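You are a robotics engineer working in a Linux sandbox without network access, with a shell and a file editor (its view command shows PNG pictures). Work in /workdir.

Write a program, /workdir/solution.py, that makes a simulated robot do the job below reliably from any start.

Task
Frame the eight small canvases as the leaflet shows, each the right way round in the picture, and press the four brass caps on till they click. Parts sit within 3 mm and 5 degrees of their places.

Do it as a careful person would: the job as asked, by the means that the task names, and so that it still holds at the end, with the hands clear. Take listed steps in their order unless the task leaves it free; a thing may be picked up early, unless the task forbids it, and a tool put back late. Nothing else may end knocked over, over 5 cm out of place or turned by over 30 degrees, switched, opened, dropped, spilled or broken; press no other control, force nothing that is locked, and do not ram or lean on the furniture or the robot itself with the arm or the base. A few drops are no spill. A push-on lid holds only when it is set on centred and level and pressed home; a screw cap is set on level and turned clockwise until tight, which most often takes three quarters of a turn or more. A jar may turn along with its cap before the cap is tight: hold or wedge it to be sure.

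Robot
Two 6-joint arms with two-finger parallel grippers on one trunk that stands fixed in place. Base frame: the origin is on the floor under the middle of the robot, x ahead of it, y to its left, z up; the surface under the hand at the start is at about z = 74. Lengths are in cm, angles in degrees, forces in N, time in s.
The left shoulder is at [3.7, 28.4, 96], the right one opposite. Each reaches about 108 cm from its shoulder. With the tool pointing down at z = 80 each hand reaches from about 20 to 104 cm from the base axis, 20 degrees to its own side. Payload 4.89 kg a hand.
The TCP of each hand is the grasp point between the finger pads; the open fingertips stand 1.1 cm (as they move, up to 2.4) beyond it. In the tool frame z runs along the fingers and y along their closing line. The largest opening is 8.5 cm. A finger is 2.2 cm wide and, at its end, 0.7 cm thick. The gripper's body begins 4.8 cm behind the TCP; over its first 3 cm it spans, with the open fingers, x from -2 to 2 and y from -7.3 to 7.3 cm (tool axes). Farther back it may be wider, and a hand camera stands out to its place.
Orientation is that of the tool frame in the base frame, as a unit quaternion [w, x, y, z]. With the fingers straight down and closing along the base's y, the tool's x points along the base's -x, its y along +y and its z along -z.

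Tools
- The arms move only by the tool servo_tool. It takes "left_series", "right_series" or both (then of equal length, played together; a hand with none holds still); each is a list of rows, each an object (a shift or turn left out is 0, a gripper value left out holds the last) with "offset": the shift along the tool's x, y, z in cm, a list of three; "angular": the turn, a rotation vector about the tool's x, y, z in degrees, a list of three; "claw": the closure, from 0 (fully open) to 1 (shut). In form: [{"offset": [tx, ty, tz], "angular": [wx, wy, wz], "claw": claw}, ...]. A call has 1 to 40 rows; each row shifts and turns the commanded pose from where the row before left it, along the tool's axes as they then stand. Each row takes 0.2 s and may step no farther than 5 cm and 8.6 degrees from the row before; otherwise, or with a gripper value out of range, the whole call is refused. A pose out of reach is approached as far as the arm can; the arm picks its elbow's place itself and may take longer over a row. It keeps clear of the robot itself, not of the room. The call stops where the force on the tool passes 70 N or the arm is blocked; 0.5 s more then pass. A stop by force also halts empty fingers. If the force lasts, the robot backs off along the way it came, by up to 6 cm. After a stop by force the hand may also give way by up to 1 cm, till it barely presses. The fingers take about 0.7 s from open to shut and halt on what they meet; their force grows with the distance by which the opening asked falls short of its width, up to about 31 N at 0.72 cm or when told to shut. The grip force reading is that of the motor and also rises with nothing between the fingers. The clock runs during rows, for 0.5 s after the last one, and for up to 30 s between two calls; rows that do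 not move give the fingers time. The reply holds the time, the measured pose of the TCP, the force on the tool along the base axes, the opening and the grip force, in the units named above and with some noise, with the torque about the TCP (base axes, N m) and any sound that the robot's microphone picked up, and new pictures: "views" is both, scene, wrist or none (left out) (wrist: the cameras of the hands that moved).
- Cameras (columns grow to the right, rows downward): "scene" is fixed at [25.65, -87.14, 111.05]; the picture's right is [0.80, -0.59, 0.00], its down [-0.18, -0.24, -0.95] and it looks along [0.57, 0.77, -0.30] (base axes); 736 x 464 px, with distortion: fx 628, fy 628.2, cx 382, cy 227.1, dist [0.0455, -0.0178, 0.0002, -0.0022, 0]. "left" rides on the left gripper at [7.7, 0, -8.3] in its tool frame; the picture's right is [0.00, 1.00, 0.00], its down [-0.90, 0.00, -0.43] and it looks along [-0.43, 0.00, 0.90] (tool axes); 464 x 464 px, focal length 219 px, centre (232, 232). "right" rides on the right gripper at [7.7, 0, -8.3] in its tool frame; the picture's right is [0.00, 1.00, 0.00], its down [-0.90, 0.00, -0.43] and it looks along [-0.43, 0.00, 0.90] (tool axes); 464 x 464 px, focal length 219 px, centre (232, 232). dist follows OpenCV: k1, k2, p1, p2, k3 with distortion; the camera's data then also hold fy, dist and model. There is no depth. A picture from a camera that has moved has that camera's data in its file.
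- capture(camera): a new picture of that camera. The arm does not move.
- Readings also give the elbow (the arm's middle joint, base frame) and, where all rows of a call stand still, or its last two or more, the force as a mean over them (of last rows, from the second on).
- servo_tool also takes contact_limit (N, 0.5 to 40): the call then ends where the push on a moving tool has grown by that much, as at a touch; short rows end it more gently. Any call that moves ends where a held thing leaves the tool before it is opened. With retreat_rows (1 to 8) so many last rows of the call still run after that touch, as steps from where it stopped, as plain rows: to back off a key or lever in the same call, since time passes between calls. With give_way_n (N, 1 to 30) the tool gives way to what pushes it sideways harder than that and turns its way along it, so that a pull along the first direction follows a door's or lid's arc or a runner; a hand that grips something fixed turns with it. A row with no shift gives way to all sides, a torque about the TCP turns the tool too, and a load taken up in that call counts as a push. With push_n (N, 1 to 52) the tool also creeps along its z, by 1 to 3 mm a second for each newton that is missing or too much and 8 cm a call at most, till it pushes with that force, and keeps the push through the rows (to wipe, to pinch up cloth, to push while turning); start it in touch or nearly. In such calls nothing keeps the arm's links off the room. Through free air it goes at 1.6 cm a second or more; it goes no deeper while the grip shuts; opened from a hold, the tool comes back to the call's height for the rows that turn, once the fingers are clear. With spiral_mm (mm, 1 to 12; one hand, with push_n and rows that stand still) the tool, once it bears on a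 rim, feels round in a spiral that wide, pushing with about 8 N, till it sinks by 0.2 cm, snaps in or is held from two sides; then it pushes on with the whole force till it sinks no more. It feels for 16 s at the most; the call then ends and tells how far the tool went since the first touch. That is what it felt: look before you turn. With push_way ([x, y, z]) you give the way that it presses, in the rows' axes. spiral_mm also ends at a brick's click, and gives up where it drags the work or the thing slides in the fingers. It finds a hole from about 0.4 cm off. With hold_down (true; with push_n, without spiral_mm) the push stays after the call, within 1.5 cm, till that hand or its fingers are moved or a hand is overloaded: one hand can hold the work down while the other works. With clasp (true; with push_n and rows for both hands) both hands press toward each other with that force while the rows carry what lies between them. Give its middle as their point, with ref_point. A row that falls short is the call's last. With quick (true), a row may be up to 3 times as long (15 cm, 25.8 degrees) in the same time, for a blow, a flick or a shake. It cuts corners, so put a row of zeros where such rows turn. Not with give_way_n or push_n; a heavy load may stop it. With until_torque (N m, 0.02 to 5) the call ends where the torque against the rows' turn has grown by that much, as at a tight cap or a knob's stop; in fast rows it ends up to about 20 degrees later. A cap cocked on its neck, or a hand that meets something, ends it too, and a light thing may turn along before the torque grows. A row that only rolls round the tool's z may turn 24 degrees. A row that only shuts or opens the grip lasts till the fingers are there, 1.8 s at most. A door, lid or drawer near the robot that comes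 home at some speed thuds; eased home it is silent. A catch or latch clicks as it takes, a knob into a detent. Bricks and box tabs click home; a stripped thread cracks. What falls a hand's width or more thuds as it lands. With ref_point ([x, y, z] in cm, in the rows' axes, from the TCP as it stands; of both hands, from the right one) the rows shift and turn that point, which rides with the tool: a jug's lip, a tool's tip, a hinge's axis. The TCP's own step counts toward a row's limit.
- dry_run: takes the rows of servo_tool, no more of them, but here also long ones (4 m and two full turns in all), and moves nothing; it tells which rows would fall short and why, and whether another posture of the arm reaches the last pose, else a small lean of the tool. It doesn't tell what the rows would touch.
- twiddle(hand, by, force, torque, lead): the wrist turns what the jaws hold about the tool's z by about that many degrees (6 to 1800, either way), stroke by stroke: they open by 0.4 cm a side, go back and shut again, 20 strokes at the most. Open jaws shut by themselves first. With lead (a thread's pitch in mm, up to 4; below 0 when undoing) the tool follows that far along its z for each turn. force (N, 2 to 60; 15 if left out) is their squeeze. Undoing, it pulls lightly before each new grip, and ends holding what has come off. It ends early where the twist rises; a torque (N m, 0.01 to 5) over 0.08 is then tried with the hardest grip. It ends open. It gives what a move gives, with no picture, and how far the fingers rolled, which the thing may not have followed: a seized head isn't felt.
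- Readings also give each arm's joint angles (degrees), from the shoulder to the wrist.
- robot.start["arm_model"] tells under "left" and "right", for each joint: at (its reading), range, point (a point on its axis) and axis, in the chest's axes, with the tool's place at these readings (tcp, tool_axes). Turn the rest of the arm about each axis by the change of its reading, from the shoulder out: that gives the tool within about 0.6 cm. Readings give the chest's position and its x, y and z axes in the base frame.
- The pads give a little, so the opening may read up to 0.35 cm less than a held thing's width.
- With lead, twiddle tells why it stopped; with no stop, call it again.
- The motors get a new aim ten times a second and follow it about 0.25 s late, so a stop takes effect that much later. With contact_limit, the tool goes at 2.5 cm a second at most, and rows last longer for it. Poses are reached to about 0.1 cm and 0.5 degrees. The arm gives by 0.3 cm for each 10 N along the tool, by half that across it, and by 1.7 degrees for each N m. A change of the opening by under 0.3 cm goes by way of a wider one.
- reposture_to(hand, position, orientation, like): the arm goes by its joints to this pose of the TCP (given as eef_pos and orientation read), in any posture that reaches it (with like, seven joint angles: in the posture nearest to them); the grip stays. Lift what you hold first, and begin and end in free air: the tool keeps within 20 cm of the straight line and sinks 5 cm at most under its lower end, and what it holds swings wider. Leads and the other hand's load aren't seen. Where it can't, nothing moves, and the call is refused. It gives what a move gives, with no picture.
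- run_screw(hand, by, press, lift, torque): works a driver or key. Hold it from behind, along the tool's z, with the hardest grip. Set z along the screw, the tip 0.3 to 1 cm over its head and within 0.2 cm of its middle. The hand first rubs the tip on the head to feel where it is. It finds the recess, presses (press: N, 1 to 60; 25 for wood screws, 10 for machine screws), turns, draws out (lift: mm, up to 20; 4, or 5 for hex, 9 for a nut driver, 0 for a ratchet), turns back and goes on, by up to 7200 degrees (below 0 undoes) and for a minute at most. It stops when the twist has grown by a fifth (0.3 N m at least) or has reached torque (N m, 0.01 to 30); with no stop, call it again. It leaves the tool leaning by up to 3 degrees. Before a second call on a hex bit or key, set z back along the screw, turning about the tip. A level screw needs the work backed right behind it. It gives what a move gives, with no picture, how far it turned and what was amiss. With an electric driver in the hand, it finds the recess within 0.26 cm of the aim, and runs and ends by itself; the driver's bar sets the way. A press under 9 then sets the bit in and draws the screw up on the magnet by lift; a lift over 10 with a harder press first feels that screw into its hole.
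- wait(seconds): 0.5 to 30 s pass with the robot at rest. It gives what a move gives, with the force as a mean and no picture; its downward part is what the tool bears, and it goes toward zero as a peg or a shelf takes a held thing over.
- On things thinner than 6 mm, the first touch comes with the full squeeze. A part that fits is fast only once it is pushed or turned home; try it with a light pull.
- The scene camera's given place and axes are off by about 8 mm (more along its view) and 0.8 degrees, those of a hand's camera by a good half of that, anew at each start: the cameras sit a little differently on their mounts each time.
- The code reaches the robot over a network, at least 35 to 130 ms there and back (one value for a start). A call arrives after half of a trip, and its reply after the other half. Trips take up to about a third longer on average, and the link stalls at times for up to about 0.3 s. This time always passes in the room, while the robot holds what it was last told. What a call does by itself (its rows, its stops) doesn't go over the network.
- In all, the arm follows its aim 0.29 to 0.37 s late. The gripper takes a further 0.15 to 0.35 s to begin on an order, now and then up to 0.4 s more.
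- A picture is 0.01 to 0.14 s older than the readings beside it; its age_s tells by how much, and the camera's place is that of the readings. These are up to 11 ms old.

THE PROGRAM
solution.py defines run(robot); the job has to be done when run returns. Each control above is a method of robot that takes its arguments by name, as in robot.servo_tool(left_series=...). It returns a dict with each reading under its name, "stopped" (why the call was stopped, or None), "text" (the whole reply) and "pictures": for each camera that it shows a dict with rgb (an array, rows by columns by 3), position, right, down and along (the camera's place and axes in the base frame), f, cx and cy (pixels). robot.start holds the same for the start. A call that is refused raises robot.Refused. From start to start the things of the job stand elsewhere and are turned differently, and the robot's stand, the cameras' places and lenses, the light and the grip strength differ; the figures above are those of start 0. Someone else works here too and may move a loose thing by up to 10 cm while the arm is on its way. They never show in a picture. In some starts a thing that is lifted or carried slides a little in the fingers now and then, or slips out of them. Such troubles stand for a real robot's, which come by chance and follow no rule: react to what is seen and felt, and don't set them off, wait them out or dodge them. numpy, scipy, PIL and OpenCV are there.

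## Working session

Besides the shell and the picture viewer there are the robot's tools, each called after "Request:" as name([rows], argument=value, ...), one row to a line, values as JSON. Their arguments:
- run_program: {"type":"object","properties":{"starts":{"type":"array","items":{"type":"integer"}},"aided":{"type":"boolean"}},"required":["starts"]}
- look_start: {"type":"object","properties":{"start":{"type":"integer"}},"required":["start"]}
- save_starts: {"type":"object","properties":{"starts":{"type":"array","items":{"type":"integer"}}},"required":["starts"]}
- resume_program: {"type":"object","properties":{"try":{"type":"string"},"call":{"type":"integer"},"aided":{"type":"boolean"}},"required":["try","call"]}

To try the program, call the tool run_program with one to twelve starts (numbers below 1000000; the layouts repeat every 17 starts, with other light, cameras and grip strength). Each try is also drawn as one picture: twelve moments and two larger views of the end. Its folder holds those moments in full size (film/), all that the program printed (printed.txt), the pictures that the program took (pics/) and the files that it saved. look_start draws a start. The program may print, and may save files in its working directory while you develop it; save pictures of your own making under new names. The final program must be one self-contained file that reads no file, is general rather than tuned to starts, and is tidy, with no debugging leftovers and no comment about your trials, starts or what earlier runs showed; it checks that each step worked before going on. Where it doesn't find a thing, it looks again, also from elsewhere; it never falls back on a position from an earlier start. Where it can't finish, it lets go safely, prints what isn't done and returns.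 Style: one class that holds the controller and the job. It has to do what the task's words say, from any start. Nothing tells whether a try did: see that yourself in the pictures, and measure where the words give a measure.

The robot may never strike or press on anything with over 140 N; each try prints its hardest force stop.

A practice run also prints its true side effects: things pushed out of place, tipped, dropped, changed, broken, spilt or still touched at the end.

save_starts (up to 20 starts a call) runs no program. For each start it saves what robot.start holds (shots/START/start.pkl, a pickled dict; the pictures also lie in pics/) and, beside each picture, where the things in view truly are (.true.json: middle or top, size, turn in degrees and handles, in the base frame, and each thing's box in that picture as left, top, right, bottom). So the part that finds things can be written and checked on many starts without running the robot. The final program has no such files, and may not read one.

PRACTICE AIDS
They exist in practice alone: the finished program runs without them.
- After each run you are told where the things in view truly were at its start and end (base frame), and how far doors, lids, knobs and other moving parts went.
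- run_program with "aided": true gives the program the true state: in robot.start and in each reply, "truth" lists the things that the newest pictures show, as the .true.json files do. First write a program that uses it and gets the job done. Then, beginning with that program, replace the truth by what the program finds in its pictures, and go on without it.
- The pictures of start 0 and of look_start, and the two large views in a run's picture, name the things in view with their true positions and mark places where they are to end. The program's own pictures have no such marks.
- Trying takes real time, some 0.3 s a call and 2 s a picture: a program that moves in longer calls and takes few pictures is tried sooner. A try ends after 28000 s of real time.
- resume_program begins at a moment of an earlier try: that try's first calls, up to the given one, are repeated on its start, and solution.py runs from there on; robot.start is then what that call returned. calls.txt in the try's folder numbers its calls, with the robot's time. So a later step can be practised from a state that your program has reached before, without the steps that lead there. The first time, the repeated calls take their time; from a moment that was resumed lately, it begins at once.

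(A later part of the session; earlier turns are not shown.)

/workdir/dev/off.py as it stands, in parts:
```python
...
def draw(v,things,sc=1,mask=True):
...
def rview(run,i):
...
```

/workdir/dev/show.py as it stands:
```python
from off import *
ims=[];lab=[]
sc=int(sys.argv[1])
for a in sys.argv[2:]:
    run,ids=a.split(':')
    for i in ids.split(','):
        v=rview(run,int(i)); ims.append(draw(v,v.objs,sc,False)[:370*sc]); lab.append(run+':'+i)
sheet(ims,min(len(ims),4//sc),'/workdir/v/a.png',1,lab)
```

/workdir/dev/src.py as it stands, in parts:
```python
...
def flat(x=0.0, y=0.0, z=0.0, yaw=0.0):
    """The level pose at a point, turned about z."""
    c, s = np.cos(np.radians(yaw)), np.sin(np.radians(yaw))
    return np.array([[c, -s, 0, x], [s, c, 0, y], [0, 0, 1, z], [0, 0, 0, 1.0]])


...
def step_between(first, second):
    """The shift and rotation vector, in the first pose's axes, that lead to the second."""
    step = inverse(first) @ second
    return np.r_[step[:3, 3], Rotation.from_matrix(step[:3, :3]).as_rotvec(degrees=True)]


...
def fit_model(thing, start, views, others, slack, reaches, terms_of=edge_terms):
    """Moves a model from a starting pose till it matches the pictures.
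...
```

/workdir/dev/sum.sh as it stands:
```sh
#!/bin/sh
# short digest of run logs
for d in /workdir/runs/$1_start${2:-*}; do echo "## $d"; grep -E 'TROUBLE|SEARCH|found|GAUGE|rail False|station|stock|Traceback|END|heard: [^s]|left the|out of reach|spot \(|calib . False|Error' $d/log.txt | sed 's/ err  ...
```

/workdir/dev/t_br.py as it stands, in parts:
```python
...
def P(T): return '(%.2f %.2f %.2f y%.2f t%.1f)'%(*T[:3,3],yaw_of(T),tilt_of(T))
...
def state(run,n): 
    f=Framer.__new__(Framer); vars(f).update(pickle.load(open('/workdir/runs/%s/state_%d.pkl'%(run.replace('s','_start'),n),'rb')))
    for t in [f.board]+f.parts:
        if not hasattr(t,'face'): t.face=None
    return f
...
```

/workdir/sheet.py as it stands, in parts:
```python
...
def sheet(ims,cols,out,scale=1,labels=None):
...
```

```bash
sh /workdir/dev/sum.sh 023 '*' 150 | grep -v -E 'GAUGE|servo|stock'
```

```text
## /workdir/runs/023_start14
  71 #27 station (82.53 -5.92 y-104.46) -> (76.53 -5.92 y-88.46)
 120 #34 station (76.65 -5.97 y-89.17) -> (76.65 -5.97 y-89.17)
 141 #41 TROUBLE RuntimeError('it slipped out of the fingers')
 144 #43 SEARCH purple (81.28 -10.97 y-63.97) TRUE [81.3, -4.4] z76.0 y-32.0 t0
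 152 #46 found purple roll 0 (81.30 -4.42 75.98 y-31.64 t0.4) TRUE [81.3, -4.4] z76.0 y-32.0 t0
 187 #62 plan orange (97.30 35.09 y158.73) left (270, 12, 0) place None spot (90.00 42.00 y180.00) 2.9s
 262 #94 SEARCH yellow (69.99 16.50 y85.93) TRUE [78.3, 19.0] z74.0 y78.0 t0
 275 #99 found yellow roll 0 (78.29 19.01 y78.05) TRUE [78.3, 19.0] z74.0 y78.0 t0
 774 #364 END real 1292s cpu 93s
## /workdir/runs/023_start16
  73 #27 station (80.51 1.63 y-167.58) -> (79.51 -2.37 y-179.58)
 122 #34 station (79.48 -2.18 y-178.75) -> (79.48 -2.18 y177.25)
 137 #41 station (79.40 -2.08 y177.84) -> (79.40 -2.08 y177.84)
 159 #48 TROUBLE RuntimeError('it slipped out of the fingers')
 162 #50 SEARCH purple (69.75 -6.25 y177.89) TRUE [70.2, -4.9] z75.1 y172.0 t11
 170 #53 found purple roll 0 (70.03 -5.06 75.91 y172.62 t10.8) TRUE [70.2, -4.9] z75.1 y172.0 t11
 273 #101 plan blue (96.41 50.29 y56.93) left (270, 6, 0) place None spot (72.00 18.00 y90.00) 3.0s
 573 #264 station (78.97 -2.12 y178.01) -> (79.97 -14.12 y178.01)
 593 #271 station (79.84 -13.68 y178.65) -> (79.84 -13.68 y178.65)
 610 #277 TROUBLE RuntimeError('it slipped out of the fingers')
 613 #279 SEARCH short rail (81.65 -45.37 y126.09) TRUE [82.0, -45.0] z74.0 y-51.0 t90
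 619 #282 found short rail roll 90 (81.98 -45.00 y-51.37) TRUE [82.0, -45.0] z74.0 y-51.0 t90
 619 #282 plan short rail (81.98 -45.00 y-51.37) right tipping place None spot (78.00 -51.00 y0.00) 4.5s
 652 #295 SEARCH short rail (78.00 -51.00 y0.00) TRUE [78.1, -49.2] z74.0 y0.0 t0
 660 #299 found short rail roll 0 (78.06 -49.18 y179.96) TRUE [78.1, -49.2] z74.0 y0.0 t0
 660 #299 SEARCH short rail (78.06 -49.18 y179.96) TRUE [78.1, -49.2] z74.0 y0.0 t0
 671 #302 found short rail roll 0 (78.08 -49.17 y-0.01) TRUE [78.1, -49.2] z74.0 y0.0 t0
 852 #390 END real 1483s cpu 124s
## /workdir/runs/023_start18
  74 #27 station (84.24 -4.03 y-154.00) -> (80.24 -8.03 y-178.00)
 123 #34 station (80.44 -7.76 y-174.73) -> (79.44 -7.76 y177.27)
 139 #41 station (79.53 -7.69 y178.62) -> (79.53 -7.69 y178.62)
 340 #135 SEARCH green (78.59 47.60 y-158.69) TRUE [83.6, 54.8] z74.0 y-173.0 t0
 348 #139 found green roll 0 (83.59 54.83 y-172.63) TRUE [83.6, 54.8] z74.0 y-173.0 t0
 446 #192   rail False 3.41:0.05/-0.6 3.35:-0.10/0.4 3.12:-0.01/-1.7 2.95:-0.08/0.2 2.87:-0.10/0.0
 493 #223   rail False 3.49:-0.20/0.3
 507 #234   rail False 3.51:-0.22/0.2
 517 #242   rail False 3.53:-0.21/0.2
 530 #252   rail False 3.50:-0.03/-0.8 3.33:0.23/0.7
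 539 #259   rail False 3.54:-0.40/2.0
 540 #260 TROUBLE RuntimeError('it would not go home')
 555 #268 SEARCH long rail (84.00 -27.00 y180.00) TRUE [84.0, -27.0] z74.0 y0.0 t0
 561 #271 found long rail roll 0 (83.92 -27.00 y0.26) TRUE [84.0, -27.0] z74.0 y0.0 t0
 663 #330 SEARCH board (79.42 -8.51 y175.58) TRUE [79.4, -8.6] z74.0 y175.0 t0
 672 #334 found board roll 0 (79.36 -8.50 y175.41) TRUE [79.4, -8.6] z74.0 y175.0 t0
 867 #415 END real 1648s cpu 181s
## /workdir/runs/023_start21
  70 #27 station (80.92 4.64 y-21.73) -> (78.92 2.64 y2.27)
 120 #34 station (79.08 2.57 y1.40) -> (79.08 2.57 y1.40)
 196 #71 SEARCH yellow (70.34 29.16 y98.69) TRUE [71.8, 35.1] z74.0 y112.0 t0
 203 #75 found yellow roll 0 (71.77 35.14 y111.77) TRUE [71.8, 35.1] z74.0 y112.0 t0
 486 #231 station (79.41 2.55 y1.38) -> (79.41 -13.45 y-2.62)
 508 #238 station (79.65 -12.74 y-0.66) -> (78.65 -12.74 y-0.66)
 523 #245 station (78.88 -12.83 y-0.34) -> (78.88 -12.83 y-0.34)
 546 #257   rail False 2.41:-0.18/1.1 2.36:-0.27/4.7
 623 #302 SEARCH board (79.16 -12.77 y-0.10) TRUE [79.0, -12.9] z74.0 y0.0 t0
 677 #314 found board roll 0 (79.05 -12.83 y-0.16) TRUE [79.0, -12.9] z74.0 y0.0 t0
 744 #332 SEARCH board (78.94 -12.79 y-0.13) TRUE [79.0, -12.9] z74.0 y0.0 t0
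 752 #336 found board roll 0 (76.90 -12.83 y-0.18) TRUE [79.0, -12.9] z74.0 y0.0 t0
 794 #347 TROUBLE RuntimeError('it is not in its place')
 853 #372 TROUBLE RuntimeError('it did not click')
 853 #372 SEARCH cap (62.53 -2.39 77.08 y29.38 t0.2) TRUE [62.2, -2.0] z74.0 y-29.0 t0
 928 #396 found cap roll 90 (64.69 -23.31 77.61 y-179.87) TRUE [64.5, -23.4] z77.5 y73.0 t0
 928 #396 station (76.94 -12.85 y-0.23) -> (79.94 -20.85 y-0.23)
 941 #401 station (76.90 -12.82 y-0.17) -> (79.90 -20.82 y-0.17)
 952 #406 station (76.91 -12.81 y-0.28) -> (79.91 -20.81 y-0.28)
 963 #411 TROUBLE RuntimeError('no grip reaches it')
 963 #411 SEARCH cap (91.51 -2.34 77.56 y19.96 t0.7) TRUE [93.4, -23.5] z77.5 y107.0 t0
 970 #414 found cap roll 0 (91.43 -2.33 77.40 y23.86 t0.7) TRUE [93.4, -23.5] z77.5 y107.0 t0
1000 #424 TROUBLE RuntimeError('it did not click')
1000 #424 SEARCH cap (64.69 -23.31 77.61 y-179.87) TRUE [64.5, -23.4] z77.5 y73.0 t0
1047 #442 found cap roll 0 (62.15 -1.96 y-1.27) TRUE [62.2, -2.0] z74.0 y-29.0 t0
1091 #458 SEARCH cap (91.43 -2.33 77.40 y23.86 t0.7) TRUE [93.4, -23.5] z77.5 y107.0 t0
1134 #475 found cap roll 0 (91.45 -2.29 77.42 y-4.24) TRUE [93.4, -23.5] z77.5 y107.0 t0
1144 #477 SEARCH cap (91.45 -2.36 77.42 y-4.24) TRUE [93.4, -23.5] z77.5 y107.0 t0
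1151 #481 found cap roll 0 (91.41 -2.33 77.48 y3.97) TRUE [93.4, -23.5] z77.5 y107.0 t0
1158 #482 SEARCH cap (91.41 -2.33 77.48 y3.97) TRUE [93.4, -23.5] z77.5 y107.0 t0
1163 #485 found cap roll 0 (91.43 -2.30 77.44 y3.67) TRUE [93.4, -23.5] z77.5 y107.0 t0
1170 #486 SEARCH cap (91.43 -2.30 77.44 y3.67) TRUE [93.4, -23.5] z77.5 y107.0 t0
1176 #489 found cap roll 0 (91.41 -2.34 77.51 y-0.21) TRUE [93.4, -23.5] z77.5 y107.0 t0
1182 #490 SEARCH cap (91.41 -2.34 77.51 y-0.21) TRUE [93.4, -23.5] z77.5 y107.0 t0
1188 #493 found cap roll 0 (91.41 -2.35 77.49 y-5.90) TRUE [93.4, -23.5] z77.5 y107.0 t0
1188 #493 TROUBLE RuntimeError('it keeps moving')
1188 #493 SEARCH cap (91.41 -2.35 77.49 y-5.90) TRUE [93.4, -23.5] z77.5 y107.0 t0
1197 #496 found cap roll 0 (91.39 -2.35 77.50 y-7.82) TRUE [93.4, -23.5] z77.5 y107.0 t0
1205 #497 SEARCH cap (91.39 -2.35 77.50 y-7.82) TRUE [93.4, -23.5] z77.5 y107.0 t0
1211 #500 found cap roll 0 (91.41 -2.34 77.49 y-16.22) TRUE [93.4, -23.5] z77.5 y107.0 t0
1245 #516 END real 2190s cpu 326s
## /workdir/runs/023_start22
  70 #27 station (84.51 -4.47 y-16.88) -> (79.51 -10.47 y-4.88)
 120 #34 station (79.66 -10.32 y-4.62) -> (79.66 -10.32 y-4.62)
 136 #37 SEARCH purple (75.44 18.04 y-91.96) TRUE [74.8, 8.4] z74.0 y-90.0 t0
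 148 #42 found purple roll 0 (74.80 8.39 y-90.38) TRUE [74.8, 8.4] z74.0 y-90.0 t0
 168 #50 TROUBLE RuntimeError('it slipped out of the fingers')
 171 #52 SEARCH purple (89.76 -6.79 y-4.31) TRUE [89.1, -6.1] z75.1 y-5.0 t12
 178 #55 found purple roll 0 (89.20 -6.16 75.93 y-5.84 t11.4) TRUE [89.1, -6.1] z75.1 y-5.0 t12
 297 #118 plan red (88.06 25.46 y16.78) left (270, 0, 0) place None spot (72.00 15.00 y90.00) 5.2s
 376 #156 SEARCH board (79.81 -10.33 y-4.52) TRUE [79.8, -10.3] z74.0 y-5.0 t0
 384 #160 found board roll 0 (79.77 -10.36 y-4.71) TRUE [79.8, -10.3] z74.0 y-5.0 t0
 762 #365 END real 1304s cpu 120s
## /workdir/runs/023_start24
 119 #46 station (75.89 13.14 y-5.92) -> (75.89 13.14 y-5.92)
 215 #81 SEARCH yellow None 
 333 #126 TROUBLE RuntimeError('it is nowhere to be seen')
 333 #126 SEARCH yellow None 
 455 #171 TROUBLE RuntimeError('it is nowhere to be seen')
 455 #171 SEARCH yellow None 
 571 #216 TROUBLE RuntimeError('it is nowhere to be seen')
 571 #216 SEARCH yellow None 
 689 #261 TROUBLE RuntimeError('it is nowhere to be seen')
 689 #261 SEARCH yellow None 
 809 #306 TROUBLE RuntimeError('it is nowhere to be seen')
 814 #307 END real 1229s cpu 172s
## /workdir/runs/023_start3
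  74 #27 station (82.95 14.56 y-91.58) -> (74.95 12.56 y-91.58)
 124 #34 station (75.07 12.51 y-91.10) -> (75.07 12.51 y-91.10)
 594 #280 SEARCH board (75.10 12.38 y-90.89) TRUE [75.1, 12.4] z74.0 y-91.0 t0
 601 #284 found board roll 0 (75.04 12.37 y-91.09) TRUE [75.1, 12.4] z74.0 y-91.0 t0
 761 #340 END real 1335s cpu 119s
## /workdir/runs/023_start8
  71 #27 station (83.34 -2.24 y-94.43) -> (76.34 -2.24 y-90.43)
 120 #34 station (76.29 -2.14 y-90.26) -> (76.29 -2.14 y-90.26)
 538 #259   rail False 2.34:-0.02/-0.6 2.20:0.01/-0.1 2.11:0.04/2.1 2.10:0.13/5.0
 548 #267   rail False 2.26:-0.01/-1.5 2.17:0.04/0.2 2.12:0.18/1.1 2.09:0.34/3.2
 556 #274   rail False 2.36:-0.01/-0.4 2.21:0.07/1.0 2.11:0.24/2.5
 599 #301 SEARCH board (76.28 -2.53 y-90.38) TRUE [76.3, -2.5] z74.0 y-90.0 t0
 606 #305 found board roll 0 (76.30 -2.47 y-90.46) TRUE [76.3, -2.5] z74.0 y-90.0 t0
 759 #362 END real 1323s cpu 128s
```

```bash
cd /workdir/dev; head -8 ../runs/023_start24/log.txt | cut -c1-200; cat > t_x.py <<'EOF'
from t_br import *
f=state('023s24',46); print(f.table.round(2)); print([p.name for p in f.parts if p.pose is None])
EOF
python t_x.py; echo; awk '$1>=596 && $1<=800' ../runs/023_start21/log.txt | grep -v 'r90\|r180' | cut -c1-150 | head -50
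```

```text
   0 #0 ===== survey
  45 #19 calib right False [.05 .44 .28 -.03 .88 -1.14] (82.41 12.31 74.00 y175.05 t0.0) TRUE [75.9, 13.2] z74.0 y174.0 t0
  93 #38 calib right True [-.06 .23 .19 -.28 .51 -.44] (75.89 13.14 74.00 y174.28 t0.0) TRUE [75.9, 13.2] z74.0 y174.0 t0
 119 #46 calib left True [.14 .09 -.63 -.14 .24 -.21] (75.89 13.14 74.00 y174.08 t0.0) TRUE [75.9, 13.2] z74.0 y174.0 t0
 119 #46 stock; standing 644 missing ['yellow', 'brown', 'green']
 119 #46 ===== board
 119 #46 station (75.89 13.14 74.00 y-5.92 t0.0) -> (75.89 13.14 74.00 y-5.92 t0.0)
 119 #46 ===== purple
[[   1.      0.   -121.5 ]
 [   0.     -1.    -54.5 ]
 [   0.      1.    -74.5 ]
 [   0.11    0.99  -86.96]
 [  -1.     -0.     73.5 ]
 [  -1.     -0.01   73.82]]
['yellow', 'brown', 'green']

 598 #290   servo c4 left -0.09 err [.11 -.12 .09 .11 -.19 .06] F [.20 .60 -.10] T [-.02 -.01 .03] gap 1.63
 601 #291   servo c20 left 2.34 err [-.02 -.01 -2.34 0 -.11 0] F [-.70 -.20 1.60] T [-.01 -.06 -.01] gap 1.63 heard: snap TOUCH
 601 #291 let go (-14.52 -10.69 3.60 y14.94 t0.2)
 606 #294 released cap (64.50 -23.40 77.60 y14.77 t0.2) TRUE [64.5, -23.4] z77.5 y73.0 t0 board (79.05 -12.75 74.00 y-0.17 t0.0)
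 606 #294     fit  board v89 r0 sup 0.93 n 217 d [.11 -.02 0 0 0 .07]
 606 #294 ===== cap
 606 #294 plan cap (101.92 -28.52 74.00 y-0.44 t0.0) right (0, 18, 0) place (14.45 -10.55 3.39 y0.00 t0.0) spot None 2.8s
 612 #295     fit  cap v90 r0 sup 1.00 n 36 d [.11 -.04 0 0 0 .24]
 614 #296     fit  cap v91 r0 sup 1.00 n 36 d [-.01 .01 0 0 0 -.70]
 618 #299   servo  err [0 0 0 0 0 0] F [-.18 .13 .40] T [.02 -.02 .01] gap 1.68
 623 #302     fit  board v92 r0 sup 0.59 n 81 d [-.17 -.05 0 0 0 -.11]
 623 #302     fit  board v92 r0 sup 0.42 n 81 d [-.19 -.08 0 0 0 .01]
 623 #302 SEARCH board (79.16 -12.77 74.00 y-0.10 t0.0) TRUE [79.0, -12.9] z74.0 y0.0 t0
 630 #306   rank board v93 False
 677 #314   rank board v101 True r0:0.93
 677 #314 found board roll 0 (79.05 -12.83 74.00 y-0.16 t0.0) TRUE [79.0, -12.9] z74.0 y0.0 t0
 712 #317     fit  board v104 r0 sup 0.48 n 69 d [-.10 .06 0 0 0 .03]
 712 #317     fit  board v104 r0 sup 0.48 n 69 d [-.10 .06 0 0 0 .04]
 717 #320   servo c4 left -0.06 err [.10 -.05 .03 .23 -.04 -.30] F [-.70 .80 0] T [0 -.04 -.01] gap 1.68
 722 #321   servo c20 left 2.26 err [-.68 .02 -2.15 .04 -.47 -.02] F [-.60 2.20 2.60] T [.02 -.05 -.02] gap 1.68 heard: snap TOUCH
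 722 #321 let go (14.39 -10.60 3.55 y-4.78 t0.5)
 726 #324 released cap (93.41 -23.47 77.55 y-4.94 t0.5) TRUE [93.4, -23.5] z77.5 y107.0 t0 board (79.05 -12.83 74.00 y-0.16 t0.0)
 726 #324     fit  board v105 r0 sup 0.96 n 98 d [-.11 .04 0 0 0 .04]
 726 #324 ===== cap
 726 #324 plan cap (97.85 -17.60 74.00 y-0.92 t0.0) right (0, 12, 0) place (-14.45 10.55 3.39 y0.00 t0.0) spot None 1.7s
 732 #325     fit  cap v106 r0 sup 1.00 n 34 d [.04 -.08 0 0 0 -.57]
 734 #326     fit  cap v107 r0 sup 1.00 n 36 d [.05 .01 0 0 0 -1.84]
 738 #329   servo  err [0 0 0 0 0 0] F [-.15 0 -.13] T [0 -.01 .02] gap 1.67
 744 #332     fit  board v108 r0 sup 0.62 n 66 d [.14 -.04 0 0 0 -.04]
 744 #332     fit  board v108 r0 sup 0.97 n 66 d [.15 -.06 0 0 0 -.05]
 744 #332 SEARCH board (78.94 -12.79 74.00 y-0.13 t0.0) TRUE [79.0, -12.9] z74.0 y0.0 t0
 752 #336   rank board v109 True r0:0.89
 752 #336 found board roll 0 (76.90 -12.83 74.00 y-0.18 t0.0) TRUE [79.0, -12.9] z74.0 y0.0 t0
 776 #339     fit  board v112 r0 sup 0.13 n 43 d [0 -.02 0 0 0 .06]
 776 #339     fit  board v112 r0 sup 0.78 n 72 d [2.17 -.04 0 0 0 -.14]
 782 #342   servo c4 left 0.03 err [.09 -.16 -.05 .09 .07 .29] F [.20 -.10 0] T [.01 -.03 -.03] gap 1.67
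 787 #343   servo c20 left 1.70 err [-.36 .04 -1.66 .35 -.23 .07] F [0 -.10 .70] T [-.02 -.05 .01] gap 1.67 TOUCH
 787 #343 let go (-14.41 10.40 3.08 y29.56 t0.2)
 792 #346 released cap (62.53 -2.39 77.08 y29.38 t0.2) TRUE [62.2, -2.0] z74.0 y-29.0 t0 board (76.90 -12.83 74.00 y-0.18 t0.0)
 792 #346     fit  board v113 r0 sup 0.23 n 66 d [0 -.01 0 0 0 .03]
 792 #346     fit  board v113 r0 sup 0.77 n 80 d [-1.12 -.01 0 0 0 .11]
 792 #346     fit  cap v113 r0 sup 0.11 n 32 d [.14 -.25 0 0 0 0]
 794 #347     fit  board v114 r0 sup 0.21 n 81 d [0 -.02 0 0 0 0]
 794 #347     fit  board v114 r0 sup 0.86 n 81 d [.53 -.02 0 0 0 .02]
 794 #347     fit  cap v114 r0 sup 0.33 n 30 d [.01 -.01 0 0 0 .01]
 794 #347 TROUBLE RuntimeError('it is not in its place')
 794 #347 ===== cap
 794 #347 plan cap (105.90 -35.78 74.00 y0.07 t0.0) right (0, 24, 0) place (14.45 10.55 3.39 y0.00 t0.0) spot None 2.4s
```

```bash
cd /workdir/dev; python show.py 1 023s21:92,104,108,112,93,109,110,111
```

```text
(no output)
```

View /workdir/v/a.png

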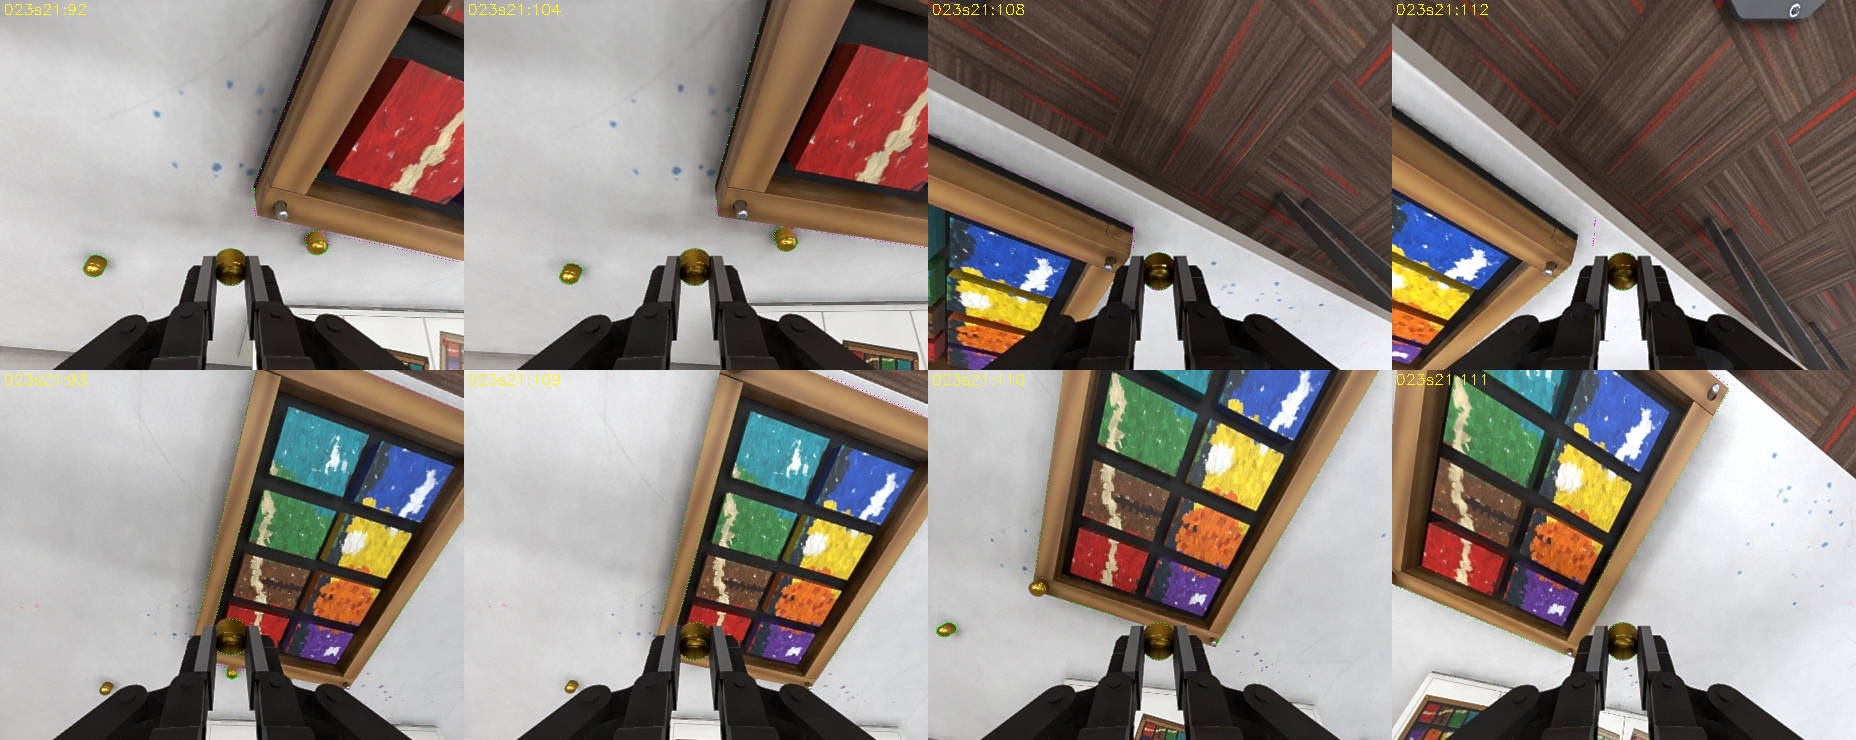

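```bash
cd /workdir/dev; cat > t_x.py <<'EOF'
from t_br import *
ims=[];lab=[]
for i,(x0,y0) in ((92,(220,120)),(108,(60,120)),(109,(300,0)),(111,(210,0))):
    v=rview('023s21',i); im=draw(v,v.objs,4,False); ims.append(im[y0*4:y0*4+520,x0*4:x0*4+640]); lab.append(str(i))
sheet(ims,2,'/workdir/v/a.png',1,lab)
for ids in ((93,94,95),(109,110,111)):
    V=[rview('023s21',i) for i in ids]; b=V[0].objs[0]
    for start in (b.pose,flat(-2)@b.pose):
        r=fit_model(b,start,V,V[0].objs[1:],LYING,(7,5,4,3,2)); print(P(start),P(r.pose),r.support,r.seen,r.spread[:2])
print([(o.name,step_between(np.eye(4),o.place).round(2)) for o in V[0].all if 'rail' in o.name])
EOF
python t_x.py
```

```text
(79.16 -12.77 74.00 y-0.10 t0.0) (78.89 -12.84 74.00 y-0.11 t0.0) 0.45289079229122053 467 [0.017 0.007]
(77.16 -12.77 74.00 y-0.10 t0.0) (76.90 -12.83 74.00 y-0.09 t0.0) 0.9277891156462585 441 [0.016 0.007]
(78.94 -12.79 74.00 y-0.13 t0.0) (78.95 -12.84 74.00 y-0.19 t0.0) 0.9054220105982643 449 [0.028 0.007]
(76.94 -12.79 74.00 y-0.13 t0.0) (76.90 -12.83 74.00 y-0.18 t0.0) 0.9373362984927107 426 [0.016 0.008]
[('long rail', array([ -0.05, -10.61,   1.06,  -0.  ,   0.  ,   0.08])), ('long rail', array([-0.06, 10.59,  1.06,  0.  , -0.  , -0.05])), ('short rail', array([-14.53,   0.03,   1.06,  -0.  ,   0.  ,  89.98])), ('short rail', array([ 14.49,  -0.12,   1.06,   0.  ,   0.  , -89.97]))]
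```

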